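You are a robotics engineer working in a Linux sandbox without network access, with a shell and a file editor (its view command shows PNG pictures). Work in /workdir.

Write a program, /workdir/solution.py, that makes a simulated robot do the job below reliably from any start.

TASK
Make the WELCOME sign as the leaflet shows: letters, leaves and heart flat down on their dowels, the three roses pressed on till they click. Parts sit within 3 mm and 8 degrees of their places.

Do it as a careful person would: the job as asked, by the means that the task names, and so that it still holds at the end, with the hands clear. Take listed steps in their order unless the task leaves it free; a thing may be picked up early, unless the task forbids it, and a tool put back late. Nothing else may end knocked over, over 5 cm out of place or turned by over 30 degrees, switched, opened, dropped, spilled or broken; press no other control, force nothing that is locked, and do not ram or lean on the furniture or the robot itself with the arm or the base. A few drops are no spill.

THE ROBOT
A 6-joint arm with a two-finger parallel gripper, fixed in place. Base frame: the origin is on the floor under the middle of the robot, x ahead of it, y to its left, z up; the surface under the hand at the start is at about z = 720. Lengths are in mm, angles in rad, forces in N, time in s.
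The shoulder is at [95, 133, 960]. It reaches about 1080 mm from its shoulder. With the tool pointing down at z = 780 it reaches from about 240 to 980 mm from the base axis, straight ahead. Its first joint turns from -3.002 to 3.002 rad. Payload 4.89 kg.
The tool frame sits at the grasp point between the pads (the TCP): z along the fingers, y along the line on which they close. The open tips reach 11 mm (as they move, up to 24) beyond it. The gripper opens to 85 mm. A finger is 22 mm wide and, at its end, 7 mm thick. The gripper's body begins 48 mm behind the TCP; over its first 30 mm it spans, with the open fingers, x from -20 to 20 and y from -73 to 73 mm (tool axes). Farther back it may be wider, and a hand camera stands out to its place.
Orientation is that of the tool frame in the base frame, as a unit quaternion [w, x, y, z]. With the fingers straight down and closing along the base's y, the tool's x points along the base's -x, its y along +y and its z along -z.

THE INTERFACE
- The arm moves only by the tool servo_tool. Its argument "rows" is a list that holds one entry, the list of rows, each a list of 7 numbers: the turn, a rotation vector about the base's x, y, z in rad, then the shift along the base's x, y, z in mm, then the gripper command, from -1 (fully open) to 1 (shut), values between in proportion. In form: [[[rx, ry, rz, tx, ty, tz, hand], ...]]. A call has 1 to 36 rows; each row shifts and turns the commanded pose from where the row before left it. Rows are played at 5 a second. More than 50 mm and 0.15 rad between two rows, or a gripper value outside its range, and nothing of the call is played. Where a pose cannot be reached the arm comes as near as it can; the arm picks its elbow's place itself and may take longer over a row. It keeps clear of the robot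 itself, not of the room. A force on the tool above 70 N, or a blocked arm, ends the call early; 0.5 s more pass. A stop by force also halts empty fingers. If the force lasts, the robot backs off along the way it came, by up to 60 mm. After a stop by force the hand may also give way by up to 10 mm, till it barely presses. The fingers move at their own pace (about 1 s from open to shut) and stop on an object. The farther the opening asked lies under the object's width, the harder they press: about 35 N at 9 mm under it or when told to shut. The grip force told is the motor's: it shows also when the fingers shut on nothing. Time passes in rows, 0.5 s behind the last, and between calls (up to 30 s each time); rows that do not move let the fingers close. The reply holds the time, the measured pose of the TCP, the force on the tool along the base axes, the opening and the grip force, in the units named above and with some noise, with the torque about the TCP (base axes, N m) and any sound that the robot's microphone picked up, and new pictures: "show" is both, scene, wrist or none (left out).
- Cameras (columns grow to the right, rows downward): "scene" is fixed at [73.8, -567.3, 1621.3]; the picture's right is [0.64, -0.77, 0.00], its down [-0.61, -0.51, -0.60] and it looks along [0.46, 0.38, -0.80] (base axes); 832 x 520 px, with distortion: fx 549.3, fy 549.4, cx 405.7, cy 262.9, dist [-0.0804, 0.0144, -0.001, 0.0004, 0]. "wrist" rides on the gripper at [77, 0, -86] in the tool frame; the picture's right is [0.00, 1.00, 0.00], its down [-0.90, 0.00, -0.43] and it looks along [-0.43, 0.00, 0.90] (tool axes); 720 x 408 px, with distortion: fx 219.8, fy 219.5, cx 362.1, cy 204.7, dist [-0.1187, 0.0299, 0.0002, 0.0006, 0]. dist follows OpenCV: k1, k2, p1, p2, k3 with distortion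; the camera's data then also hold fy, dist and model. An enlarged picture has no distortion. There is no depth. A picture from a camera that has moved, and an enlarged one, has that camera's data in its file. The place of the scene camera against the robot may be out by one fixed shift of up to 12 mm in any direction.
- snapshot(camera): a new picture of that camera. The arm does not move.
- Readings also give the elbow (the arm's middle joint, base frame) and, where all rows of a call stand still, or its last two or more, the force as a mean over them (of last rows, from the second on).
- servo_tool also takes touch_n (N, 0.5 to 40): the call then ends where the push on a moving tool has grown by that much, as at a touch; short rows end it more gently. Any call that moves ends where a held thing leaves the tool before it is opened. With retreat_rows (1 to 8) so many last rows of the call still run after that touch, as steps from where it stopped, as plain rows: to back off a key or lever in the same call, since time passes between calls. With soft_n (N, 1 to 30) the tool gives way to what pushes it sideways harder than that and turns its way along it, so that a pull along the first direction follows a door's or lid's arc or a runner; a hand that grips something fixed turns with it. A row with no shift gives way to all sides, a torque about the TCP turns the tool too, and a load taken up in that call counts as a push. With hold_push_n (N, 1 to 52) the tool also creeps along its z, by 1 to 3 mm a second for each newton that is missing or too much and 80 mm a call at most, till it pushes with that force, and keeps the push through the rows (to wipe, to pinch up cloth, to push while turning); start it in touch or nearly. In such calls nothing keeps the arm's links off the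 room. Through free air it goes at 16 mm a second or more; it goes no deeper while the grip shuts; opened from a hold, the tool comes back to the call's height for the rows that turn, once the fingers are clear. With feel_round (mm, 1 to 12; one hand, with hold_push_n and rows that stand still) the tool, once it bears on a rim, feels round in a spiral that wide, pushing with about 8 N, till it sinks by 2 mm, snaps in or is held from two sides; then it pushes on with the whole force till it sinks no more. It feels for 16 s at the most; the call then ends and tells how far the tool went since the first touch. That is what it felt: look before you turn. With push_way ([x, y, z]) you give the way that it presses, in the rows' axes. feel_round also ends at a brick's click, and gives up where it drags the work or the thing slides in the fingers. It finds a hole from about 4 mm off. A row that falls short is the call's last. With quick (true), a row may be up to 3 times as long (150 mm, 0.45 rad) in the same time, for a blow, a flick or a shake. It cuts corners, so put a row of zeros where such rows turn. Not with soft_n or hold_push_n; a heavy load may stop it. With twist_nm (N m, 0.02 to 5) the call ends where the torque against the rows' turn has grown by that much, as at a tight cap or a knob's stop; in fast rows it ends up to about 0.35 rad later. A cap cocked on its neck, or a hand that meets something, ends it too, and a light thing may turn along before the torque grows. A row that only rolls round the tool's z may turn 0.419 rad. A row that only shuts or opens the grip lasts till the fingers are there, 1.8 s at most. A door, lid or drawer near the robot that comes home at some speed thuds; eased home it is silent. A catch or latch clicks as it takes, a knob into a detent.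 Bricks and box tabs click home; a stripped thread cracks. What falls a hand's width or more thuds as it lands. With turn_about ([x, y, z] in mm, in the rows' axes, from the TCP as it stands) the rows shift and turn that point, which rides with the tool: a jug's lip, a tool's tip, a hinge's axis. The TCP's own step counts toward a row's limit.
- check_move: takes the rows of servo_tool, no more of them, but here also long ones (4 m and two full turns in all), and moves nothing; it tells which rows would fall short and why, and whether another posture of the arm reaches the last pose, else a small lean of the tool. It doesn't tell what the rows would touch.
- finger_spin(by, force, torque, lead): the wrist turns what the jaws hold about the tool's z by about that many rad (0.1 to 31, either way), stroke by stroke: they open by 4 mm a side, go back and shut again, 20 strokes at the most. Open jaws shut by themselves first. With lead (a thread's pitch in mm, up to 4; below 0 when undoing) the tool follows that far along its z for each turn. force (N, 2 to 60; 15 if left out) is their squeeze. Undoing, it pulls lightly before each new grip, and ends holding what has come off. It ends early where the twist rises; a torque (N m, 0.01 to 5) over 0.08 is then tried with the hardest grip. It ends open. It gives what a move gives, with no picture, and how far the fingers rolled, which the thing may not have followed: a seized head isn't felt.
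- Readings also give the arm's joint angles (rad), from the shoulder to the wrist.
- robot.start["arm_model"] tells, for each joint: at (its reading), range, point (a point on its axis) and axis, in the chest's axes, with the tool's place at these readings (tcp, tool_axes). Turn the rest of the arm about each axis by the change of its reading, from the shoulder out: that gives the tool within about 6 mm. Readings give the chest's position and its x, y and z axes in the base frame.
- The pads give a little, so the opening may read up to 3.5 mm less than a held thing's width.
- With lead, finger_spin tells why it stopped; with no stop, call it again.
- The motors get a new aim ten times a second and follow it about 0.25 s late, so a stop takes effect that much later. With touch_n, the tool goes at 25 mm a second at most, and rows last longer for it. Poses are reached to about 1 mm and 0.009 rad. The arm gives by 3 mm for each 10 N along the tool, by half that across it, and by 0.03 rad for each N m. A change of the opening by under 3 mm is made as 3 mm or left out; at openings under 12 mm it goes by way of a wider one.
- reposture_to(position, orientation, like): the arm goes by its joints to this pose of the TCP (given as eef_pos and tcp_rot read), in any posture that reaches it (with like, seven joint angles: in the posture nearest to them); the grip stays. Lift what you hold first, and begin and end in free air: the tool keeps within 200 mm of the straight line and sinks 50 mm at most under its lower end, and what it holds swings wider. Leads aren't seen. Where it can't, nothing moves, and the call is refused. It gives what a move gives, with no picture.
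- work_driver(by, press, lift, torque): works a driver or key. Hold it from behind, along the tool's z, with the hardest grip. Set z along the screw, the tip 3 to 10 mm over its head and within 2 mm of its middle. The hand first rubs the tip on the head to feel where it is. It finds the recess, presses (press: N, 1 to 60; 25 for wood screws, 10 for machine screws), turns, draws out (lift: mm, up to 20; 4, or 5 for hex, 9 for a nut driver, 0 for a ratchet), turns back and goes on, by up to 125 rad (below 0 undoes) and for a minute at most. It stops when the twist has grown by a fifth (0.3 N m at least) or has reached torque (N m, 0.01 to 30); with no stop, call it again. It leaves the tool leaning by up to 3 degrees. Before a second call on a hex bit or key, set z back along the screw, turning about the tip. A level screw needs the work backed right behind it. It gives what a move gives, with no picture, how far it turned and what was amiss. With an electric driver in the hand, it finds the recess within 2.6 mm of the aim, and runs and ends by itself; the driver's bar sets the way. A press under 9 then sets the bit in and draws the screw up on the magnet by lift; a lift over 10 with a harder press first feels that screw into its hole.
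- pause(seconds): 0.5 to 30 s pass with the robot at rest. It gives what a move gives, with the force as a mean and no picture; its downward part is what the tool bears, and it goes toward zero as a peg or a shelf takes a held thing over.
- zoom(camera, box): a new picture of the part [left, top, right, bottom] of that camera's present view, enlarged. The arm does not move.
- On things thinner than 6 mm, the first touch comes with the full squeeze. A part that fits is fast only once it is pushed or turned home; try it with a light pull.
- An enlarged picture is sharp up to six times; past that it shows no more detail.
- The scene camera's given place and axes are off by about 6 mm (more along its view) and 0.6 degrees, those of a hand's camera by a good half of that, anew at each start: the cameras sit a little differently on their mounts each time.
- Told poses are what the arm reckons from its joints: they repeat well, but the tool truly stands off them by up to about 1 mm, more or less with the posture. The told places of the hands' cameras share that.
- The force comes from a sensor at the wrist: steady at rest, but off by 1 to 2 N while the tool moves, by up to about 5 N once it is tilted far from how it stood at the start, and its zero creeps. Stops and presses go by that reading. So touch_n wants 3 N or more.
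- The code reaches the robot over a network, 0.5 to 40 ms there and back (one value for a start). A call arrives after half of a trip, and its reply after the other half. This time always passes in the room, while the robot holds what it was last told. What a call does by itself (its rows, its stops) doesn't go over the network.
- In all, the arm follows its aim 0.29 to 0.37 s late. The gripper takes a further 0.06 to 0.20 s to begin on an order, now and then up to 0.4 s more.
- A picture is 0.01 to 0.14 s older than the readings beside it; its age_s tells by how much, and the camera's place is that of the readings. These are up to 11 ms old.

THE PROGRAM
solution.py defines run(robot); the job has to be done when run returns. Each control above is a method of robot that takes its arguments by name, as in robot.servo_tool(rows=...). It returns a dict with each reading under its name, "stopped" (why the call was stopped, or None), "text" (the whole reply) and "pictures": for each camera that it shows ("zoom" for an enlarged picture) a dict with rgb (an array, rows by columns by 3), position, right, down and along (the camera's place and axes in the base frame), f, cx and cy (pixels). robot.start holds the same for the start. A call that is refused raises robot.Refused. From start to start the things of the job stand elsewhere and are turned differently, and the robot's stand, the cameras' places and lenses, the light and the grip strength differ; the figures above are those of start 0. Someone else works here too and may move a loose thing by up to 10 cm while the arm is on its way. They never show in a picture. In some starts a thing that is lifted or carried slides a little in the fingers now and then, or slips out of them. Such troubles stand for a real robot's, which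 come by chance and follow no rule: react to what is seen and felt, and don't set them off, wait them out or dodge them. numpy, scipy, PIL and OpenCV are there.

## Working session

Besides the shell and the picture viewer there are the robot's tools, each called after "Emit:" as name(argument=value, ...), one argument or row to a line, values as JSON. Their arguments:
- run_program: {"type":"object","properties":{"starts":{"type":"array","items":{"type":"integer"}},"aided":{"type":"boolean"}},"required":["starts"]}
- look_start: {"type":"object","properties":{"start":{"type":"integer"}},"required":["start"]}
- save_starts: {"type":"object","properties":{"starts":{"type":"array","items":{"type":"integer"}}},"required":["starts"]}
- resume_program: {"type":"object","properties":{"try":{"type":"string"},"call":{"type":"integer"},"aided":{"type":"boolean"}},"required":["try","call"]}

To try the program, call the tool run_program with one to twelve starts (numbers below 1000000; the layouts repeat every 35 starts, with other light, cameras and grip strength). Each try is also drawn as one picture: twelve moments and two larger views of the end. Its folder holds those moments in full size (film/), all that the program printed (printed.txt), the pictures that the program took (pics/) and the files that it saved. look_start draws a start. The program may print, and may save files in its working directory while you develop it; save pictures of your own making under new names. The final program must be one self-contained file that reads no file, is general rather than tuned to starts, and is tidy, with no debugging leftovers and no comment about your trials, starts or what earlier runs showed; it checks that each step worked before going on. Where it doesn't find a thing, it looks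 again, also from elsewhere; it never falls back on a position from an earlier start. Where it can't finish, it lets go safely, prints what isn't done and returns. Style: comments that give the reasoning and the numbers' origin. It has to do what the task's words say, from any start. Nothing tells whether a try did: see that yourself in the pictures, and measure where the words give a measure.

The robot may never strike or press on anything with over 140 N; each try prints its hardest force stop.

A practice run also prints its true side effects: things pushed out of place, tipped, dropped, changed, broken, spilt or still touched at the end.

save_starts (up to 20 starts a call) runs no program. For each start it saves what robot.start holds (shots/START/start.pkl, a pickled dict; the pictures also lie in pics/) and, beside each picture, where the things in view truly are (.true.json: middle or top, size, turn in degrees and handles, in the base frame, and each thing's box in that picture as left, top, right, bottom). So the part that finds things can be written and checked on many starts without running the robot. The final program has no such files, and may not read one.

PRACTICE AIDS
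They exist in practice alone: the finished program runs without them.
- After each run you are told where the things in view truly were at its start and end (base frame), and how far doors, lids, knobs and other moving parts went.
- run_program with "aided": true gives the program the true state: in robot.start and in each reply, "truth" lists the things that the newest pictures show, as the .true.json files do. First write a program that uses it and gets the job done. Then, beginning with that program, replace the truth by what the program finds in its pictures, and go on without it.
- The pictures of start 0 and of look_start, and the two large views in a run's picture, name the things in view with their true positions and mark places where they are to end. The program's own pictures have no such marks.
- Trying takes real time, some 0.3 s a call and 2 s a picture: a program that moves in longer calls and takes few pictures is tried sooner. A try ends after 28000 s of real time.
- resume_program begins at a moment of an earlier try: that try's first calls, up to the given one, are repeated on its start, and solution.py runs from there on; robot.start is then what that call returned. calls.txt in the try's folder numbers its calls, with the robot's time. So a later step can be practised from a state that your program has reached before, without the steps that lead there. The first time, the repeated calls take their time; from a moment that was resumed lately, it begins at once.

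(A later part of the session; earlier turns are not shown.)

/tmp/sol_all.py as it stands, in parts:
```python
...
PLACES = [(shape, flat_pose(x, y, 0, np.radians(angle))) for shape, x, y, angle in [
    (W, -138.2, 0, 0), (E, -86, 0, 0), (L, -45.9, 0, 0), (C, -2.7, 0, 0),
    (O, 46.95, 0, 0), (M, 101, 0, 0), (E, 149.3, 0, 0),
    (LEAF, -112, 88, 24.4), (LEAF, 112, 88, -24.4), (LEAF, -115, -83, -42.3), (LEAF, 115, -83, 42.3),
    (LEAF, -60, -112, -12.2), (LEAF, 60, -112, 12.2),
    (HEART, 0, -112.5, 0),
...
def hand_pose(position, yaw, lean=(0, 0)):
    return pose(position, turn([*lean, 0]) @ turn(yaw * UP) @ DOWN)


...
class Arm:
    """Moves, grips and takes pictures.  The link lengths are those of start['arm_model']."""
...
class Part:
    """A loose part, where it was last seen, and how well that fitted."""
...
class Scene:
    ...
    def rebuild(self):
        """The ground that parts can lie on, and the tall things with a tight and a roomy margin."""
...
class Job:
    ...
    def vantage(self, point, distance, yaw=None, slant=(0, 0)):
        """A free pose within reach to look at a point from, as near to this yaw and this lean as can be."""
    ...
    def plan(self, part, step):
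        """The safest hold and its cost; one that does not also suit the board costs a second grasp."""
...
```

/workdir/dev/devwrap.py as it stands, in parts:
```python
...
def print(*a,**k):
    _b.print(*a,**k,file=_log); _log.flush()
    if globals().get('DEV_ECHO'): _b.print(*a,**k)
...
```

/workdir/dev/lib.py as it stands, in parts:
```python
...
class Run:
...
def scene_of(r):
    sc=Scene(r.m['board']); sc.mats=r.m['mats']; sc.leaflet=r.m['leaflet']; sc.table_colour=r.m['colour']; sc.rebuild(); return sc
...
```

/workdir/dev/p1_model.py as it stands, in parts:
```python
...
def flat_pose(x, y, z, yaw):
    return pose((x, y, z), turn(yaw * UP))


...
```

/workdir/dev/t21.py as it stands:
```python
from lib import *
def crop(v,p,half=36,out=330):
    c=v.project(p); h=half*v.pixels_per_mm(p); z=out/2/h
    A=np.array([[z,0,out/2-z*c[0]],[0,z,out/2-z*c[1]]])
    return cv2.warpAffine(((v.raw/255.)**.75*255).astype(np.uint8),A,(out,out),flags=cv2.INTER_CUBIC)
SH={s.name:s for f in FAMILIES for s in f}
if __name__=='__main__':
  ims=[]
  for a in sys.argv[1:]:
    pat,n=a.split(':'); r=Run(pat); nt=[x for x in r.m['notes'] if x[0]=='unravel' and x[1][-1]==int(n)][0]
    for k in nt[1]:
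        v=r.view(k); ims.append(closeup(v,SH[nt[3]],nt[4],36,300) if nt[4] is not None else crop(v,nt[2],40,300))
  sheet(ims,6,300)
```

```bash
cd /workdir/dev; python3 brief.py 019 2>&1 | cut -c1-170 | tail -n +151 | grep -vE "^ +held|unravel" | head -70; cat > t29.py <<'E'
from t21 import *
from multiprocessing import Pool
st=pickle.load(open(sorted(glob.glob('/workdir/shots/*/start.pkl'))[0],'rb'))
def one(a):
    name,r,ang,yaw=a; S=SH[name]
    job=Job.__new__(Job); job.scene=sc; job.tried=[]; job.arm=Arm.__new__(Arm); job.arm.shoulder=np.add(st['chest position'],st['arm_model']['point'][0])
    part=Part(S,flat_pose(r*np.cos(ang),r*np.sin(ang),sc.table,yaw)); sc.loose=[part]
    step=[k for k,(s,_) in enumerate(PLACES) if s is S][0]
    c,h=job.plan(part,step)
    job.arm.tool=hand_pose((600,0,900),0); job.arm.mount=R.m['mount']
    try: job.vantage(part.middle,190); job.vantage(part.middle,330); v=1
    except Unreachable: v=0
    return c,v
R=Run('019_start74'); sc=scene_of(R); sc.leaflet=None; sc.rebuild()
if __name__=='__main__':
    print(np.add(st['chest position'],st['arm_model']['point'][0]), st['arm_model']['point'])
    for name in ('letter M','letter L','leaf','small rose'):
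        for r in (1060,1090,1120,1150):
            with Pool(2) as p: out=p.map(one,[(name,r,-.5,y) for y in np.arange(8)*np.pi/8+.1])
            print(name,r,np.array([o[0] for o in out]).round(),sum(o[1] for o in out),flush=True)
E
OMP_NUM_THREADS=1 python3 t29.py
```

```text
leaf       n345 at [ 907. -389.  720.] tilt 0 plan 1.4 hold 1.3 lean 5 w 25 share 1.42/0.97 shift 0.1 grip 0.6 f 28 [ 0.18 -0.25  1.46]
The sign is made.
   press forces ['8.86', '11.07']
== 019_start79
survey 17 [('er E', (1.1)), ('er E', (1.18))] mats 2 leaflet True
letter O   n134 at [526.  96. 729.] tilt 0 plan 0.0 hold 0.0 lean 0 w 52 share 1.38/0.98 shift 0.2 grip -0.1 f 28 [0.15 0.23 0.61]
letter M   n162 at [539. 235. 726.] tilt 10 plan 0.2 hold 0.0 lean 10 w 52 share 1.25/0.90 shift 0.3 grip 0.3 f 28 [0.15 0.18 0.42]
leaf       n234 at [ 624. -463.  728.] tilt 0 plan 0.0 hold 0.0 lean 0 w 25 share 1.41/0.94 shift 0.3 grip -0.2 f 26 [-0.07  0.86  0.38]
leaf       n278 at [ 742. -547.  728.] tilt 0 plan 0.0 hold 0.0 lean 0 w 25 share 1.40/0.94 shift 0.4 grip -0.2 f 26 [0.03 0.3  0.16]
leaf       n322 at [ 484. -622.  726.] tilt 39 plan 3.8 hold 3.1 lean 28 w 25 share 1.45/0.97 shift 0.6 grip 0.7 f 27 [0.11 0.73 0.42]
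large rose n367 at [ 649. -535.  729.] tilt 0 plan 0.0 hold 0.0 lean 0 w 48 share 1.47/0.99 shift 0.1 grip -1.1 f 29 [-0.21  0.72  0.66]
small rose n398 at [ 541. -612.  729.] tilt 0 plan 0.0 hold 0.0 lean 0 w 38 share 1.45/0.99 shift 0.2 grip -0.8 f 30 [-0.39  0.95  1.59]
small rose n428 at [ 671. -706.  720.] tilt 0 plan 0.8 hold 0.5 lean 9 w 38 share 1.43/0.00 shift 0.0 Trying again: the small rose is no longer where it was
   recover at [ 670.5 -697.4  790.9] opening 46.8 37.2 fallen False
   not there any more: small rose 433 [ 670.98 -706.05  731.14]
The sign is made.
   press forces ['11.21', '9.4']
== 019_start80
survey 17 [('er E', (1.25)), ('er E', (1.13))] mats 2 leaflet True
letter W   n46 at [656.  86. 729.] tilt 0 plan 0.0 hold 0.0 lean 0 w 47 share 1.38/0.97 shift 0.4 grip 0.3 f 38 [-0.39 -0.04  0.79]
letter E   n74 at [520. 218. 729.] tilt 1 plan 0.0 hold 0.0 lean 1 w 52 share 1.22/0.81 shift 0.1 grip 0.3 f 36 [-0.33 -0.56  0.68]
The sign is made.
   press forces ['8.97', '8.72', '0.2']
== 019_start81
survey 17 [('leaf', (1.2)), ('er E', (1.24))] mats 2 leaflet True
letter E   n69 at [879. 210. 729.] tilt 0 plan 0.0 hold 0.0 lean 0 w 52 share 1.28/0.84 shift 0.3 grip 0.3 f 25 [-0.19 -0.21  0.22]
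letter M   n164 at [755. 382. 729.] tilt 0 plan 0.0 hold 0.0 lean 0 w 52 share 1.34/0.96 shift 0.3 grip 0.3 f 27 [-0.98 -0.11  0.97]
leaf       n304 at [ 966. -344.  720.] tilt 0 plan 1.6 hold 1.0 lean 18 w 25 share 1.43/0.97 shift 0.3 grip -0.2 f 26 [-1.06 -1.    0.64]
     first h 7.1
The sign is made.
   press forces ['9.4', '8.35']
[ 60.    0.  960.1] [[60.0, 0.0, 0.0], [95.0, 133.5, 0.0], [95.0, 133.5, 0.0], [93.6, -1.6, 423.7], [433.6, -90.8, 250.3], [465.9, 32.0, 250.3], [562.7, 6.7, 150.4]]
letter M 1060 [3. 4. 3. 3. 4. 2. 2. 2.] 8
letter M 1090 [ 5. 12.  5.  5. 12.  4.  3.  3.] 8
letter M 1120 [inf inf 83. 19. inf inf 28. 11.] 8
letter M 1150 [inf inf inf inf inf inf inf inf] 8
letter L 1060 [3. 3. 9. 3. 4. 3. 3. 3.] 8
letter L 1090 [10.  5. 10.  4. 10. 19. 14. 10.] 8
letter L 1120 [inf 15. 78. 19. inf inf inf inf] 8
letter L 1150 [inf inf inf inf inf inf inf inf] 8
leaf 1060 [3. 5. 4. 4. 5. 3. 2. 2.] 8
leaf 1090 [ 6. 13.  6.  5. 13.  6.  4.  4.] 8
leaf 1120 [37. inf 91. 21. inf 37. 80. 19.] 8
leaf 1150 [inf inf inf inf inf inf inf inf] 8
small rose 1060 [2. 2. 2. 2. 2. 2. 2. 2.] 8
small rose 1090 [3. 3. 4. 4. 3. 3. 4. 4.] 8
small rose 1120 [inf inf 25. 91. inf inf 25. 91.] 8
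small rose 1150 [inf inf inf inf inf inf inf inf] 8
```

```bash
cd /workdir; ls; wc -l solution.py; awk 'length>120' solution.py | wc -l; sed -n 1,330p solution.py
```

```text
dev
pics
runs
shots
solution.py
start0
1854 solution.py
16
"""Make the WELCOME sign: letters, leaves and heart onto their dowels, then the roses.

The hand camera is first calibrated on the board.  Each part is then found by
fitting its measured shape to enlarged pictures, gripped, measured once more in
the fingers, lowered onto its dowels and pressed home, and checked by touch and
by sight.  Lengths are in mm, angles in rad, forces in N; poses are 4 x 4.
"""
import contextlib
import copy
import functools
import itertools
import re

import cv2
import numpy as np
from scipy import ndimage
from scipy.interpolate import CubicSpline
from scipy.spatial import ConvexHull
from scipy.spatial.transform import Rotation

UP = np.array([0.0, 0.0, 1.0])


# ----------------------------------------------------------------- geometry

def turn(vector):
    return cv2.Rodrigues(np.array(vector, float))[0]


def turn_vector(rotation):
    return Rotation.from_matrix(rotation).as_rotvec()


def pose(position=(0, 0, 0), rotation=None):
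    out = np.eye(4)
    out[:3, 3] = position
    if rotation is not None:
        out[:3, :3] = rotation
    return out


def flat_pose(x, y, z, yaw):
    return pose((x, y, z), turn(yaw * UP))


def nudge(six):
    """The pose for three shifts and a rotation vector."""
    return pose(six[:3], turn(six[3:6]))


def inverse(p):
    return pose(-p[:3, :3].T @ p[:3, 3], p[:3, :3].T)


def apply(p, points):
    return np.asarray(points, float) @ p[:3, :3].T + p[:3, 3]


def moved(p, shift):
    return pose(p[:3, 3] + shift, p[:3, :3])


def yaw_of(p):
    return np.arctan2(p[1, 0] - p[0, 1], p[0, 0] + p[1, 1])


def tilt_of(p):
    return np.arccos(np.clip(p[2, 2], -1, 1))


def apart(a, b):
    """The level distance between two poses."""
    return np.linalg.norm(a[:2, 3] - b[:2, 3])


def unit(v):
    return v / np.maximum(np.linalg.norm(v, axis=-1, keepdims=True), 1e-9)


def at_height(xy, z):
    xy = np.asarray(xy, float)
    return np.concatenate([xy, np.full(xy.shape[:-1] + (1,), float(z))], -1)


def circle(radius, count):
    angle = np.arange(count) * 2 * np.pi / count
    return radius * np.c_[np.cos(angle), np.sin(angle)]


def grid(*axes):
    return np.stack(np.meshgrid(*axes, indexing='ij'), -1).reshape(-1, len(axes))


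def along(line, spacing, closed=True):
    """Evenly spread points on a polyline, and its direction at each."""
    line = np.asarray(line, float)
    if closed:
        line = np.vstack([line, line[:1]])
    steps = np.diff(line, axis=0)
    lengths = np.linalg.norm(steps, axis=1)
    ends = np.cumsum(lengths)
    count = max(1, int(ends[-1] / spacing))
    s = (np.arange(count) + 0.5) * ends[-1] / count
    k = np.searchsorted(ends, s)
    return line[k + 1] - steps[k] * ((ends[k] - s) / lengths[k])[:, None], unit(steps[k])


def spline(points, count):
    points = np.array(points, float)
    s = np.r_[0, np.cumsum(np.linalg.norm(np.diff(points, axis=0), axis=1))]
    return CubicSpline(s, points)(np.linspace(0, s[-1], count))


def mirrored(half, axis):
    """A closed outline from one half and its image in coordinate `axis`."""
    half = np.array(half, float)
    other = half[abs(half[:, axis]) > 1e-6][::-1].copy()
    other[:, axis] *= -1
    return np.vstack([half, other])


def oval(radii):
    """An outline with two mirror lines, from its radii at 0, 15, ... 90 degrees."""
    quarter = CubicSpline(np.radians(np.arange(0, 91, 15)), radii, bc_type='clamped')
    ring = circle(1, 48)
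    return ring * quarter(np.arctan2(abs(ring[:, 1]), abs(ring[:, 0])))[:, None]


# ------------------------------------------------------------------ the kit
# All sizes are measured in calibrated close pictures of the parts and of the
# outlines etched on the board.  A part's frame lies in the middle of its
# underside, x to the reader's right, y towards the top of the sign, z up.

BEVEL = (0.6, 0.3)          # the walls begin and end this far from the two faces


class Shape:
    """A kind of part: faces to draw it with, and edges to find in a picture."""

    def __init__(self, name, colour, height, waist, grips, turns):
        self.name, self.colour, self.height = name, colour, height
        self.waist = waist      # the height at which the pads bear on it
        self.grips = grips      # (x, y, direction of closing, width), the best first
        self.turns = turns      # the turns about z that leave it the same

    def build(self, faces, lines, outlines):
        self.faces, self.outlines = faces, outlines
        self.corners = np.vstack([ring for face in faces for ring in face])
        self.points, self.ways = map(np.vstack, zip(*(along(line, 1.2, False) for line in lines)))
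        self.radius = np.linalg.norm(self.corners[:, :2], axis=1).max()


def walls(outline, foot, top):
    """Faces and edges of an outline drawn up between two heights."""
    low, high = at_height(outline, foot), at_height(outline, top)
    pairs = zip(range(len(low)), np.roll(range(len(low)), -1))
    faces = [[np.array([low[i], low[j], high[j], high[i]])] for i, j in pairs]
    lines = [np.vstack([ring, ring[:1]]) for ring in (low, high)]
    before = unit(outline - np.roll(outline, 1, 0))
    sharp = (before * np.roll(before, -1, 0)).sum(1) < 0.8
    lines += [np.array([a, b]) for a, b in zip(low[sharp], high[sharp])]
    return faces, lines


class Flat(Shape):
    """A wooden part with two holes."""

    def __init__(self, name, colour, height, outlines, holes, grips, turns=(0,)):
        super().__init__(name, colour, height, height / 2, grips, turns)
        outlines = [np.array(outline, float) for outline in outlines]
        faces = [[at_height(outline, z) for outline in outlines] for z in (BEVEL[0], height - BEVEL[1])]
        lines = []
        for outline in outlines:
            more_faces, more_lines = walls(outline, BEVEL[0], height - BEVEL[1])
            faces += more_faces
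            lines += more_lines
        self.holes = np.array(holes, float)
        self.build(faces, lines, outlines)


class Rose(Shape):
    """A round base with one socket, under seven like petals and a domed middle."""

    def __init__(self, name, colour, height, base, span, rim, dome):
        radius, low, rise = base
        grips = [(0, 0, a, 2 * rim[0][0] - 1) for a in np.arange(6) * np.pi / 6]
        super().__init__(name, colour, height, rim[0][1], grips, np.arange(7) * 2 * np.pi / 7)
        foot = circle(radius, 36)
        faces, lines = walls(foot, low, rise)
        faces += [[at_height(foot, z)] for z in (low, rise)]
        lines += [np.array([[*point, low], [*point, rise]]) for point in foot]      # its flanks, seen from the side
        r, z = CubicSpline(np.linspace(0, 1, len(rim)), rim)(np.linspace(0, 1, 7)).T
        for start in self.turns:
            angle = start + span * np.linspace(0, 1, 7)
            way = np.c_[np.cos(angle), np.sin(angle)]
            edge, root = np.c_[way * r[:, None], z], at_height(way * (radius - 2), rise)
            faces += [[np.array([edge[i], edge[i + 1], root[i + 1], root[i]])] for i in range(6)]
            faces.append([np.vstack([edge, [0, 0, z.mean()]])])
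            lines += [edge, np.array([edge[0], root[0]])]
        for r, z in dome:
            ring = at_height(circle(r, 18), z)
            faces += [[ring]] + [[np.array([a, b, b - 8 * UP, a - 8 * UP])] for a, b in zip(ring, np.roll(ring, -1, 0))]
        self.holes = np.zeros((1, 2))
        self.build(faces, lines, [foot])


def slanting(x, y, degrees, width):
    """A grip from corner to corner, and its mirror image."""
    return [(side * x, y, side * np.radians(degrees), width) for side in (1, -1)]


ACROSS, UPRIGHT = 0.0, np.pi / 2
# Letters stand 5 mm apart on the sign, so there they are held top to bottom.
# The other grips serve to bring an awkwardly lying part to a better spot.
W = Flat('letter W', 'black', 14, [mirrored(
    [(0, -8.2), (5.6, -25.8), (18.25, -25.8), (28.6, 25.8), (16.3, 25.8), (10.7, -1.9), (3.3, 21.3)], 0)],
    [(-20.7, 16.9), (20.7, 16.9)],
    [(0, -2.3, UPRIGHT, 47.2), (0, 8, ACROSS, 54.7)] + slanting(5.2, 0, 48, 69.7))
E = Flat('letter E', 'black', 14, [mirrored(
    [(13.6, 4.9), (-5.4, 4.9), (-5.4, 14.55), (17.7, 14.55), (17.7, 25.9), (-17.7, 25.9)], 1)],
    [(-11.4, -18), (-11.4, 18)],
    [(x, 0, UPRIGHT, 51.8) for x in (-3, -8, 4)] + [(0, y, ACROSS, 35.4) for y in (-10, 10)] + slanting(0, 0, 56, 62.7))
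L = Flat('letter L', 'black', 14,
         [[(-16.7, 25.9), (-16.7, -25.9), (16.7, -25.9), (16.7, -14.5), (-4.6, -14.5), (-4.6, 25.9)]],
         [(-10.6, -18), (-10.6, 18)],
         [(-5.5, 0, UPRIGHT, 51.8), (-10.65, 5, ACROSS, 12.1), (0, -18, ACROSS, 33.4), (0, 0, -1.0, 61.6)])
C = Flat('letter C', 'black', 14, [mirrored(np.vstack([
    spline([(-8.75, 0), (-8.35, 4.8), (-7.75, 7.75), (-6.3, 11), (-3.6, 13.4), (0, 14.1), (3.6, 13.5),
            (6.5, 11.2), (8.15, 8.1)], 11),
    spline([(20.85, 8.15), (20, 11.6), (17.6, 17.6), (13, 22.4), (6.8, 25.3), (0, 25.85), (-6.7, 25.2),
            (-12.9, 22.3), (-17.3, 17.3), (-19.8, 11.4), (-20.6, 5.5), (-20.85, 0)], 22)]), 1)],
    [(0.1, -20), (0.1, 20)],
    [(0, 0, UPRIGHT, 51.7), (0, 0, ACROSS, 41.7)] + slanting(0, 0, 50, 50.9))
O = Flat('letter O', 'black', 14,
         [oval([23.05, 23.5, 24.8, 25.95, 26.45, 26.25, 25.8]), oval([10.8, 11.1, 11.9, 12.95, 13.8, 14.2, 14.1])],
         [(0, -20), (0, 20)],
         [(0, 0, UPRIGHT, 51.6), (0, 0, ACROSS, 46.1)] + slanting(0, 0, 45, 52.1), (0, np.pi))
M = Flat('letter M', 'black', 14, [mirrored(
    [(1.9, -15.1), (12.85, 3.7), (12.85, -25.9), (25.1, -25.9), (25.1, 25.9), (13.5, 25.9), (0, 2.5)], 0)],
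    [(-19.05, -16), (19.05, -16)],
    [(x, 0, UPRIGHT, 51.8) for x in (16, -16)] + [(0, y, ACROSS, 50.2) for y in (0, -12, 12)] + slanting(0, 0, 46, 72.1))
LEAF = Flat('leaf', 'green', 12, [mirrored(    # two arcs of radius 33.3
    [(x, np.sqrt(33.29 ** 2 - x * x) - 20.79 if abs(x) < 26 else 0) for x in np.linspace(26, -26, 21)], 1)],
    [(-10, 0), (10, 0)],
    [(x, 0, UPRIGHT, 25) for x in (0, -4, 4, -8, 8)] + [(0, y, ACROSS, 52) for y in (0, -7, 7)], (0, np.pi))
HEART = Flat('heart', 'red', 12, [mirrored(spline(
    [(0, -20.3), (3.2, -15.8), (6.7, -12.3), (10.5, -9), (14.1, -5.6), (17.7, -2.1), (20.9, 1.7), (22.7, 6.3),
     (22.8, 11.2), (20.6, 15.7), (16.8, 18.8), (12, 20), (7.1, 19.2), (3, 16.4), (0, 11.7)], 24), 0)],
    [(-10, 6.4), (10, 6.4)],
    [(0, 0, UPRIGHT, 40), (0, 8.3, ACROSS, 46.2)] + slanting(5.3, 3, 45, 39.7))
LARGE_ROSE = Rose('large rose', 'red', 27, (20.26, 1.6, 12), 1.21,
                  [(24.62, 15.29), (23.49, 18.39), (22.42, 18.04), (21.56, 17.43)], [(17.6, 23.05), (11.1, 25.3)])
SMALL_ROSE = Rose('small rose', 'pink', 23, (16.14, 1.8, 12), 1.21,
                  [(19.49, 14.4), (18.6, 17.12), (17.76, 16.8), (17.23, 16.24)], [(14.8, 20.2), (8.0, 23.1)])

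# The leaflet's steps in their order: shape, and x, y and turn (degrees) on the board.
PLACES = [(shape, flat_pose(x, y, 0, np.radians(angle))) for shape, x, y, angle in [
    (W, -138.2, 0, 0), (E, -86, 0, 0), (L, -45.9, 0, 0), (C, -2.7, 0, 0),
    (O, 46.95, 0, 0), (M, 101, 0, 0), (E, 149.3, 0, 0),
    (LEAF, -112, 88, 24.4), (LEAF, 112, 88, -24.4), (LEAF, -115, -83, -42.3), (LEAF, 115, -83, 42.3),
    (LEAF, -60, -112, -12.2), (LEAF, 60, -112, 12.2),
    (HEART, 0, -112.5, 0),
    (LARGE_ROSE, 0, 118, 17), (SMALL_ROSE, -58, 106, 17), (SMALL_ROSE, 58, 106, 17)]]
FAMILIES = [[W, E, L, C, O, M], [LEAF], [HEART, LARGE_ROSE, SMALL_ROSE]]    # alike in colour
ONE_SIDED = [L, LARGE_ROSE, SMALL_ROSE]     # the others have a mirror line and holes right through

BOARD_RADIUS, BOARD_THICKNESS, BAND = 184.9, 21.0, 46.3     # BAND: half the white stripe
DOWEL_HEIGHT, DOWEL_RADIUS, HOLE_RADIUS = 9.0, 2.5, 2.86
MAT_HALF, MAT_THICKNESS = np.array([140.0, 110.0]), 9.0     # the two trays that the parts lie about
LEAFLET = (158.0, 210.0, 262.0)     # its top corners, from the middle of its foot


# ----------------------------------------------------------------- pictures

class View:
    """An enlarged (so undistorted) picture, and where the camera and the tool stood."""

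    def __init__(self, picture, camera, tool, opening):
        self.rgb = cv2.GaussianBlur(picture['rgb'].astype(np.float32), (0, 0), 0.7)
        self.f, self.centre = picture['f'], np.array([picture['cx'], picture['cy']])
        self.size = np.array(self.rgb.shape[1::-1])
        self.camera, self.tool, self.opening, self.board = camera, tool, opening, None
        self.hidden = np.zeros(self.rgb.shape[:2], np.uint8)
        for piece in hand_pieces(opening):
            corners = self.project(apply(tool, piece)).clip(-3e4, 3e4)
            cv2.fillConvexPoly(self.hidden, cv2.convexHull(np.int32(corners)), 1)

    def project(self, points):
        local = (points - self.camera[:3, 3]) @ self.camera[:3, :3]
        return local[..., :2] / np.maximum(local[..., 2:], 1.0) * self.f + self.centre

    def on_level(self, pixels, z):
        """Where the rays through these pixels meet a level plane."""
        rays = at_height((np.asarray(pixels) - self.centre) / self.f, 1) @ self.camera[:3, :3].T
        return self.camera[:3, 3] + rays * (z - self.camera[2, 3]) / rays[..., 2:]

    def pixels_per_mm(self, point):
        return self.f / max(1.0, (point - self.camera[:3, 3]) @ self.camera[:3, 2])

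    def colours(self, pixels):
        return sample(self.rgb, pixels)

    def hide(self, shape, placed):
        """Leaves a part out of what is measured in this picture."""
        self.hidden = self.hidden | cv2.dilate(draw(shape, placed, self.project, self.size), np.ones((5, 5), np.uint8))

    def behind_board(self, points):
        """Which points beside the board its rim hides, once the board's place is known."""
        if self.board is None:
            return np.zeros(len(points), bool)
        level, sight = self.board[2, 3], self.on_level(self.project(points), self.board[2, 3])
        there, passing = (np.linalg.norm(p[:, :2] - self.board[:2, 3], axis=1) for p in (points, sight))
        return (points[:, 2] < level) & (there > BOARD_RADIUS) & (passing < BOARD_RADIUS + 1)

    def shows(self, pixels):
        inside = ((pixels > 2) & (pixels < self.size - 3)).all(-1)
        return inside & (sample(self.hidden, pixels, cv2.INTER_NEAREST) == 0)


def sample(image, pixels, how=cv2.INTER_LINEAR):
    pixels = np.asarray(pixels, np.float32)
    if not pixels.size:
        return np.zeros(pixels.shape[:-1] + image.shape[2:], image.dtype)
    table = pixels.reshape(len(pixels), -1, 2)
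    return cv2.remap(image, table, None, how).reshape(pixels.shape[:-1] + image.shape[2:])


def tip_reach(opening):
    """How far the fingertips stand beyond the TCP; measured by touching the table."""
    return np.interp(opening, [0, 10.5, 25.2, 42.4, 53.1, 68.5, 85.3], [24.1, 24.4, 24, 22.4, 20.3, 16.7, 10.8])
```

```bash
cd /workdir; sed -n 330,800p solution.py
```

```text
    return np.interp(opening, [0, 10.5, 25.2, 42.4, 53.1, 68.5, 85.3], [24.1, 24.4, 24, 22.4, 20.3, 16.7, 10.8])


def hand_pieces(opening):
    """Convex pieces, in the tool frame, that cover the hand as its own camera sees it."""
    half, tip = opening / 2, tip_reach(opening)
    pieces = [grid([-21, 21], [-75, 75], [-50, -80])]
    for side in (-1, 1):
        pad = grid([-12, 12], [half - 1, half + 9], [tip + 1, tip - 40])
        knuckle = grid([-15, 15], [half + 1, half + 23], [tip - 27, tip - 50])
        links = np.vstack([grid([-21, 21], [half + 1, half + 28], [tip - 37]), grid([-21, 21], [5, 75], [-62])])
        pieces += [piece * [1, side, 1] for piece in (pad, knuckle, links)]
    return pieces


def warmth(rgb):
    """High on wood, low on the table and on white paint; shadows leave it alone."""
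    return np.log((rgb[..., 0] + 8) / (rgb[..., 2] + 8))


def blush(rgb):
    """Above zero on red and pink, near zero on the table, below on wood and on green."""
    return np.log((rgb[..., 0] + 8) * (rgb[..., 2] + 8) / (rgb[..., 1] + 8) ** 2)


# Weights of red, green and blue whose sum falls from a part of that colour to table and wood alike.
# Being linear, they put a blurred edge where it truly is.
OPPONENT = {'black': (-0.4, -0.35, -0.25), 'green': (-2.4, 2.8, -0.6), 'red': (0.8, -1.8, 0.7), 'pink': (1.3, -2.8, 1.3)}


class Edges:
    """Points of a model, each with the line in one picture that it should lie on."""

    def __init__(self, view, points, pixels, normals, offset, good, weight=1.0):
        self.view, self.weight, self.sought = view, weight, len(points)
        self.points, self.normals = points[good], normals[good]
        self.pixels = pixels[good] + offset[good, None] * self.normals

    def misses(self, placed):
        return ((self.view.project(apply(placed, self.points)) - self.pixels) * self.normals).sum(1)


def across(view, points, ways):
    """The pixels of these points, and unit normals of the edges that run along `ways`."""
    pixels = view.project(points)
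    tangent = unit(view.project(points + 0.1 * ways) - pixels)
    return pixels, np.c_[tangent[:, 1], -tangent[:, 0]]


def scan(view, pixels, normals, reach, respond, least):
    """Searches along each normal for the peak of a response; gives the offsets and which count."""
    if not len(pixels):
        return np.zeros(0), np.zeros(0, bool)
    steps = np.arange(-np.ceil(reach) - 5, np.ceil(reach) + 5.1, 0.5)
    track = pixels[:, None] + normals[:, None] * steps[:, None]
    response = respond(view.colours(track))
    # A peak near the expected place wins over a somewhat stronger one far from it.
    allowed = (abs(steps) <= reach) & ndimage.minimum_filter1d(view.shows(track), 13, axis=1)
    peak = (response * allowed * (1 - 0.5 * (steps / reach) ** 2)).argmax(1).clip(3, len(steps) - 4)
    rows = np.arange(len(peak))
    for _ in range(2):
        peak = peak + np.argmax([response[rows, peak + k] for k in (-1, 0, 1)], 0) - 1
    a, b, c = (response[rows, peak + k] for k in (-1, 0, 1))
    offset = steps[peak] + 0.25 * (a - c) / np.minimum(a + c - 2 * b, -1e-9)
    return offset, allowed[rows, peak] & (b > least) & (b >= a) & (b >= c)


def fall(values):
    """The size of a step down along each row of half-pixel samples."""
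    return -8 * ndimage.gaussian_filter1d(values, 2.2, axis=1, order=1)


def solve(start, misses, spread, rounds=6):
    """Robust least squares (Cauchy weights, 0.6 px) with a Gaussian prior about zero."""
    x, spread = np.array(start, float), np.array(spread, float)
    for k in range(rounds):
        r, weight = misses(x)
        slope = np.stack([(misses(x + d)[0] - r) / 1e-4 for d in np.eye(len(x)) * 1e-4], 1)
        scale = max(0.6, 1.5 * np.median(abs(r)))
        w = weight / (1 + (r / scale) ** 2) / scale ** 2
        x -= np.linalg.solve(slope.T @ (slope * w[:, None]) + np.diag(spread ** -2.0),
                             slope.T @ (w * r) + x / spread ** 2)
    return x


def gather(edge_sets, placed):
    """All misses for one pose of the model, with their weights."""
    return (np.concatenate([e.misses(placed) for e in edge_sets]),
            np.concatenate([np.full(len(e.points), e.weight) for e in edge_sets]))


# ------------------------------------------------- fitting a part to pictures

def draw(shape, placed, project, size):
    """The part's silhouette as a mask, under a projection to pixels."""
    mask = np.zeros(size[::-1], np.uint8)
    pixels = np.int32(np.round(project(apply(placed, shape.corners)).clip(-4000, 4000) * 16))
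    first = 0
    for face in shape.faces:
        rings = []
        for ring in face:
            rings.append(pixels[first:first + len(ring)])
            first += len(ring)
        cv2.fillPoly(mask, rings, 1, shift=4)
    return mask


def visible_edges(view, shape, placed):
    """The model's edge points with their pixels and normals; which are on the silhouette, which well inside."""
    pixels, normals = across(view, apply(placed, shape.points), shape.ways @ placed[:3, :3].T)
    corner = pixels.min(0) - 12
    fine = min(2.0, 900 / np.ptp(pixels, axis=0).max())
    size = np.int32((pixels.max(0) + 12 - corner) * fine)
    mask = draw(shape, placed, lambda p: (view.project(p) - corner) * fine, size)
    steps = np.array([-6, -4 / fine, -1.8 / fine, 1.8 / fine, 4 / fine, 6])[:, None]
    filled = sample(mask, (pixels[:, None] + normals[:, None] * steps - corner) * fine, cv2.INTER_NEAREST)
    side = filled @ np.array([0, 1, 1, -1, -1, 0])
    # An upright edge seen end on crowds its points together; these are thinned out.
    spacing = np.linalg.norm(view.project(apply(placed, shape.points + shape.ways)) - pixels, axis=1)
    counts = np.diff(np.floor(np.cumsum((1.3 * spacing / view.pixels_per_mm(placed[:3, 3])).clip(0, 1))), prepend=0) > 0
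    counts &= view.shows(pixels + 4 * normals) & view.shows(pixels - 4 * normals)
    counts &= ~view.behind_board(apply(placed, shape.points))
    return pixels, normals * np.where(side < 0, -1, 1)[:, None], counts & (abs(side) == 2), counts & filled.all(1)


def relative(response, rgb):
    return response / (rgb.mean((1, 2))[:, None] + 15)


def any_step(rgb):
    return relative(np.linalg.norm(fall(rgb), axis=2), rgb)


def outline_step(colour, rgb):
    """Answers to a step from this colour to any other.  The broad slope is taken off, and with it a shadow's soft edge."""
    crisp = fall(rgb) + 8 * ndimage.gaussian_filter1d(rgb, 7, axis=1, order=1, mode='nearest')
    return relative(0.6 * (crisp @ OPPONENT[colour]).clip(0) + 0.3 * np.linalg.norm(crisp, axis=2), rgb)


def part_edges(view, shape, placed, reach_mm):
    """Finds the silhouette and, once the pose is close, the holes and other edges of a flat face in view."""
    reach = max(2.0, reach_mm * view.pixels_per_mm(placed[:3, 3]))
    pixels, normals, outer, inner = visible_edges(view, shape, placed)
    at, out = pixels[outer], normals[outer]
    offset, good = scan(view, at, out, reach, functools.partial(outline_step, shape.colour), 0.06)
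    finer, strong = scan(view, at + offset[:, None] * out, out, 2.0, any_step, 0.3)
    found = [Edges(view, shape.points[outer], at, out, offset + finer * strong, good)]
    facing = unit(view.camera[:3, 3] - placed[:3, 3]) @ placed[:3, 2]
    if reach_mm < 2 and (facing < -0.3 or facing > 0.3 and isinstance(shape, Flat)):
        face = (np.max if facing > 0 else np.min)(shape.points[:, 2])
        ring = at_height(circle(1, 14), 0)
        rims = np.vstack([at_height(hole, face) + HOLE_RADIUS * ring for hole in shape.holes])
        ways = np.tile(np.cross(ring, UP), (len(shape.holes), 1))
        at, out = across(view, apply(placed, rims), ways @ placed[:3, :3].T)
        seen = view.shows(at)
        found.append(Edges(view, rims[seen], at[seen], out[seen], *scan(view, at[seen], out[seen], reach, any_step, 0.09), 0.7))
        inner &= np.isclose(shape.points[:, 2], face)
        at, out = pixels[inner], normals[inner]
        found.append(Edges(view, shape.points[inner], at, out, *scan(view, at, out, reach, any_step, 0.07), 0.3))
    return found


def fit_part(views, shape, guess, spread, reaches=(4, 2.5, 1.4, 0.8, 0.5)):
    """Refines a pose; also gives the share of the model's edges that then lie within 0.35 mm of a real one.

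    `spread` says how far the guess may be out: three shifts and three turns in the base's axes.
    """
    def placed(x):
        return pose(middle) @ nudge(x) @ moved(guess, -middle)

    middle = apply(guess, UP * shape.height / 2)
    x = np.zeros(6)
    for reach in reaches:
        edge_sets = [edges for view in views for edges in part_edges(view, shape, placed(x), reach)]
        if sum(len(edges.points) for edges in edge_sets) < 25:
            return guess, 0.0
        x = solve(x, lambda x: gather(edge_sets, placed(x)), spread, 4)
    hits = [(abs(edges.misses(placed(x))) < max(1.0, 0.35 * edges.view.pixels_per_mm(guess[:3, 3]))).sum()
            for edges in edge_sets]
    return placed(x), sum(hits) / sum(edges.sought for edges in edge_sets)


# ------------------------------------------------ fitting the board to pictures

def etched_lines():
    """Points on the etched outlines: places, directions, and the step that each belongs to."""
    rows = [(apply(place, at_height(points, 0)), at_height(ways, 0) @ place[:3, :3].T, np.full(len(points), k))
            for k, (shape, place) in enumerate(PLACES) if isinstance(shape, Flat)
            for points, ways in (along(outline, 2.0) for outline in shape.outlines)]
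    return [np.concatenate(column) for column in zip(*rows)]


def wooden_edges():
    """Points on the rim, and on the white stripe's sides, with bare wood to the left of their way."""
    rim, ways = (at_height(column, 0) for column in along(circle(BOARD_RADIUS, 360), 6))
    bare = abs(rim[:, 1]) > BAND + 6
    stripe = grid(np.arange(-165, 166, 5.0), [BAND, -BAND], [0])
    return (rim[bare], ways[bare]), (stripe, np.cross(np.sign(stripe) * [0, 1, 0], UP))


ETCHED, (RIM, STRIPE) = etched_lines(), wooden_edges()
MAT = np.array([(-1, -1), (1, -1), (1, 1), (-1, 1)]) * MAT_HALF


def wood_edges(view, placed, reach_mm, points, ways, outer):
    """Finds where a level wooden face ends."""
    reach = max(2.0, reach_mm * view.pixels_per_mm(placed[:3, 3]))
    where, ways = apply(placed, points), ways @ placed[:3, :3].T
    pixels, normals = across(view, where, -ways)
    # Where an outer edge faces the camera, the side shows below it in the same wood.
    keep = view.shows(pixels) & ~(outer & ((np.cross(ways, UP) * (view.camera[:3, 3] - where)).sum(1) > 0))
    points, pixels, normals = points[keep], pixels[keep], normals[keep]
    found = scan(view, pixels, normals, reach, lambda rgb: relative(fall(rgb[..., 0] - rgb[..., 2]), rgb), 0.06)
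    return Edges(view, points, pixels, normals, *found, 0.2)


def mat_edges(view, mat, reach_mm):
    points, ways = along(MAT, 6)
    return [wood_edges(view, mat, reach_mm, at_height(points, 0), at_height(ways, 0), True)]


def board_edges(view, board, reach_mm, covered=()):
    """Finds the stripe and the rim and, once the pose is close, the etched lines."""
    found = [wood_edges(view, board, reach_mm, *RIM, True), wood_edges(view, board, reach_mm, *STRIPE, False)]
    if reach_mm < 2.5:
        reach = max(2.0, reach_mm * view.pixels_per_mm(board[:3, 3]))
        points, ways, step = ETCHED
        pixels, normals = across(view, apply(board, points), ways @ board[:3, :3].T)
        keep = view.shows(pixels) & ~np.isin(step, covered)
        points, pixels, normals = points[keep], pixels[keep], normals[keep]
        offset, good = scan(view, pixels, normals, reach, lambda rgb: 12 * ndimage.gaussian_filter1d(
            np.log(rgb[..., 0] + 0.3 * rgb[..., 1] + 10), 2.2, axis=1, order=2), 0.025)
        found.append(Edges(view, points, pixels, normals, offset, good))
    return found


def fit_face(views, find_edges, guess, spread, reaches):
    """Refines the pose of the board or a mat; also gives, for each set of edges, the share that agrees."""
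    x = np.zeros(6)
    for reach in reaches:
        edge_sets = [edges for view in views for edges in find_edges(view, guess @ nudge(x), reach)]
        if sum(len(edges.points) for edges in edge_sets) < 20:
            return guess, [0.0] * len(edge_sets)
        x = solve(x, lambda x: gather(edge_sets, guess @ nudge(x)), spread, 4)
    placed = guess @ nudge(x)
    return placed, [(abs(edges.misses(placed)) < 1.2).sum() / (edges.sought + 3) for edges in edge_sets]


def fit_mount(views, board, mount):
    """Finds the camera's true place on the hand together with the board's pose.

    The task gives the camera's told place as good to 3 or 4 mm (more along its view) and 0.006 rad.
    Also gives the share of the edges that then agree.
    """
    def misses(x):
        for view in views:
            view.camera = view.tool @ mount @ nudge(x[6:])
        return gather(edge_sets, board @ nudge(x[:6]))

    x, edge_sets = np.zeros(12), []
    for reach in (12, 6, 3, 2, 1.2, 0.8):
        edge_sets = [edges for view in views for edges in board_edges(view, board @ nudge(x[:6]), reach)]
        if sum(len(edges.points) for edges in edge_sets) < 20:
            return board, mount, 0.0
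        x = solve(x, misses, [20, 20, 20, 0.01, 0.01, 0.1, 4, 4, 8, 0.01, 0.01, 0.01], 4)
    share = (abs(misses(x)[0]) < 0.8).sum() / sum(edges.sought for edges in edge_sets)
    return board @ nudge(x[:6]), mount @ nudge(x[6:]), share


# ------------------------------------------------------------------ the arm

DOWN = np.diag([-1.0, 1.0, -1.0])       # fingers straight down, closing along the base's y
FULL_OPENING = 85.0
GIVE = 0.4      # mm that the arm yields for each newton of a push; measured on the board


class Trouble(Exception):
    """A step went wrong; whoever catches it decides what to try next."""


class Unreachable(Trouble):
    """No pose was found for it; the arm has not moved."""


class Missing(Trouble):
    """A part is nowhere on the table; trying again would not help."""


def hand_pose(position, yaw, lean=(0, 0)):
    return pose(position, turn([*lean, 0]) @ turn(yaw * UP) @ DOWN)


def lean_and_yaw(tool):
    axis = np.cross(-UP, tool[:3, 2])
    lean = unit(axis) * np.arctan2(np.linalg.norm(axis), -tool[2, 2])
    return lean[:2], yaw_of(turn(-lean) @ tool[:3, :3] @ DOWN)


def told_camera(picture):
    u, _, vt = np.linalg.svd(np.stack([picture[axis] for axis in ('right', 'down', 'along')], 1))
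    return pose(picture['position'], u @ vt)


class Arm:
    """Moves, grips and takes pictures.  The link lengths are those of start['arm_model']."""

    def __init__(self, robot):
        self.robot, self.asked, self.clicks = robot, FULL_OPENING, 0
        self.note(robot.start)
        self.shoulder = np.add(robot.start['chest position'], robot.start['arm_model']['point'][0])
        self.lens = robot.start['pictures']['wrist']
        self.told_mount = inverse(self.tool) @ told_camera(self.lens)
        self.mount = self.told_mount

    def call(self, control, **arguments):
        try:
            return getattr(self.robot, control)(**arguments)
        except self.robot.Refused as refusal:
            raise Trouble(f'{control} was refused: {refusal}') from refusal

    def note(self, reply):
        self.reply, self.opening = reply, reply['gripper_width']
        self.tool = pose(reply['eef_pos'], Rotation.from_quat(np.roll(reply['tcp_rot'], -1)).as_matrix())
        self.force = np.array(reply.get('mean force', reply['wrist_force']), float)
        self.listen(reply)

    def listen(self, reply):
        """Counts the roses that are fast: one snaps as it clicks home, and pops if it comes off again."""
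        for sound in re.findall('snap|click|pop', str(reply.get('heard', ''))):
            self.clicks += -1 if sound == 'pop' else 1

    def posture(self, tool):
        """The first joint's angle, the wrist's roll, and the middles of the wrist's three housings."""
        wrist = tool[:3, 3] - 242 * tool[:3, 2]
        x, y = (wrist - self.shoulder)[:2]
        swing = np.arctan2(y, x) - np.arcsin(min(1, 127 / np.hypot(x, y)))
        side = np.array([-np.sin(swing), np.cos(swing), 0])
        knuckle = wrist - 100 * unit(np.cross(tool[:3, 2], side))
        roll = (lean_and_yaw(tool)[1] - swing + np.pi) % (2 * np.pi) - np.pi
        return swing, roll, np.array([wrist, knuckle, knuckle - 127 * side])

    def reaches(self, tool, spare=0.0):
        """Arm and forearm make 816 mm and the wrist rolls 3.05 rad; both are used a little short of that."""
        _, roll, housings = self.posture(tool)
        return 260 < np.linalg.norm(housings[2] - self.shoulder) < 802 - spare and abs(roll) < 2.9 - spare / 150

    def between(self, first, last, step=45.0):
        """Poses on the way; the yaw goes the way round that the wrist allows."""
        ends = []
        for tool in (first, last):
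            swing, roll, _ = self.posture(tool)
            ends.append(np.r_[tool[:3, 3], swing + roll, lean_and_yaw(tool)[0]])
        change = ends[1] - ends[0]
        turning = abs(change[3]) + np.linalg.norm(change[4:])
        count = int(max(np.linalg.norm(change[:3]), turning * 50 / 0.15) / step) + 1      # a row's two limits
        return [hand_pose(v[:3], v[3], v[4:]) for v in np.linspace(*ends, count + 1)[1:]]

    def play(self, rows, **options):
        """Plays rows of a turn and a shift; gives the reason if they were stopped."""
        hand = 1 - 2 * self.asked / FULL_OPENING
        rows = [[float(v) for v in (*row, hand)] for row in rows]
        for first in range(0, len(rows), 36):
            self.note(self.call('servo_tool', rows=[rows[first:first + 36]], **options))
            if self.reply['stopped']:
                return self.reply['stopped']
        return None

    def rows(self, targets, step=45.0, rest=3):
        rows, at = [], self.tool
        for target in targets:
            for tool in self.between(at, target, step):
                rows.append([*turn_vector(tool[:3, :3] @ at[:3, :3].T), *(tool[:3, 3] - at[:3, 3])])
                at = tool
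            rows.append(np.zeros(6))        # the arm lags by more than a row and would cut the corner
        return rows[:-1] + [np.zeros(6)] * rest

    def move(self, *targets, step=45.0):
        """Through free air; after three still rows the arm is at rest for a picture."""
        stopped = self.play(self.rows(targets, step))
        if stopped:
            raise Trouble(stopped)

    def feel(self, target, touch, step, via=None):
        """Creeps towards a pose; tells whether it touched something before."""
        stopped = self.play(self.rows([target] if via is None else [via, target], step, 2), touch_n=touch)
        if stopped and 'as much as was asked' not in stopped:
            raise Trouble(stopped)
        return bool(stopped)

    def set_opening(self, opening):
        self.asked = float(np.clip(opening, 0, FULL_OPENING))
        self.play([np.zeros(6)] * 3)

    def look(self, point=None, zoom=1.0):
        """A picture of the hand camera, enlarged about a point."""
        lens = self.lens
        size = np.array(lens['rgb'].shape[1::-1])
        middle = size / 2
        if point is not None:
            local = apply(inverse(self.tool @ self.mount), point)
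            ray = local[:2] / max(local[2], 1.0)
            k1, k2 = lens['dist'][:2]
            square = min(ray @ ray, 3.0)
            middle = ray * (1 + k1 * square + k2 * square ** 2) * lens['f'] + [lens['cx'], lens['cy']]
        half = size / 2 / zoom
        middle = np.clip(middle, half, size - half)
        box = [int(round(v)) for v in (*(middle - half), *(middle + half))]
        reply = self.call('zoom', camera='wrist', box=box)
        self.listen(reply)
        return self.view(reply['pictures']['zoom'])

    def view(self, picture):
        # The picture's axes tell the tool's turn more finely than the three decimals of the reading.
        tool = pose(self.tool[:3, 3], told_camera(picture)[:3, :3] @ self.told_mount[:3, :3].T)
        return View(picture, tool @ self.mount, tool, self.opening)


# ----------------------------------------------------- the table from above

class Chart:
    """A level grid about a point: rows run along x, columns along y."""

    def __init__(self, centre, half, cell):
        self.cell, self.corner = cell, np.asarray(centre[:2]) - half
        self.shape = tuple(np.int32(2 * np.array(half) / cell) + 1)
        self.xy = self.corner + cell * np.stack(np.indices(self.shape), -1)

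    def pixels(self, points):
        return ((points[..., :2] - self.corner) / self.cell)[..., ::-1]

    def inside(self, outline):
        mask = np.zeros(self.shape, np.uint8)
        return cv2.fillPoly(mask, [np.int32(self.pixels(outline) * 16)], 1, shift=4) > 0

    def photo(self, view, z, measure, plain=...):
        """A colour measure on a level plane, less its median over the plain cells; NaN where unseen."""
        pixels = view.project(at_height(self.xy, z))
        values = np.where(view.shows(pixels), measure(view.colours(pixels)), np.nan)
        return values - (np.nanmedian(values[plain]) if np.isfinite(values[plain]).any() else np.nan)

    def signs(self, views, z, measure, full, plain=...):
        """From -1 where the measure is plain to 1 where it is `full` above that; 0 where unseen."""
        photos = np.array([2 * (self.photo(view, z, measure, plain) / full).clip(0, 1) - 1 for view in views])
        return np.nansum(photos, 0) / np.maximum(1, np.isfinite(photos).sum(0))

    def match(self, signs, pattern, radius, yaws):
        """Where a pattern (a function of x and y, giving 1, -1 or 0) fits best: score, x, y and yaw."""
        count = int(radius / self.cell)
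        x, y = self.cell * (np.indices((2 * count + 1,) * 2) - count)
        found = []
        for yaw in yaws:
            kernel = pattern(x * np.cos(yaw) + y * np.sin(yaw), y * np.cos(yaw) - x * np.sin(yaw))
            kernel = (kernel > 0) / (kernel > 0).sum() - (kernel < 0) / (kernel < 0).sum()
            score = cv2.filter2D(np.float32(signs), -1, kernel / 2, borderType=cv2.BORDER_CONSTANT)
            best = np.unravel_index(score.argmax(), score.shape)
            found.append((score[best], *self.xy[best], yaw))
        return max(found)


# How far a guessed pose may be out: three shifts and three turns.
ON_A_LEVEL = [10, 10, 0.01, 1e-4, 1e-4, 0.1]
LYING = [5, 5, 0.1, 0.003, 0.003, 0.2]
TIPPED = [5, 5, 0.4, 0.03, 0.03, 0.2]
TUMBLED = [5, 5, 5, 0.2, 0.2, 0.2]
IN_HAND = [2, 2, 1, 0.05, 0.05, 0.1]
SEATED = [1, 1, 0.3, 0.02, 0.02, 0.1]
SHIFTED = [1, 1, 1, 0.005, 0.005, 0.005]
FROM_AFAR = (6, 4, 2.5, 1.4, 0.8, 0.5)      # how far edges are sought, round by round
# Ratings of a fit: the right shape in plain view gets 1.3 to 1.45, a like one (L for E) or a half hidden one about 1.1.
SURE, LIKELY = 1.25, 0.9
```

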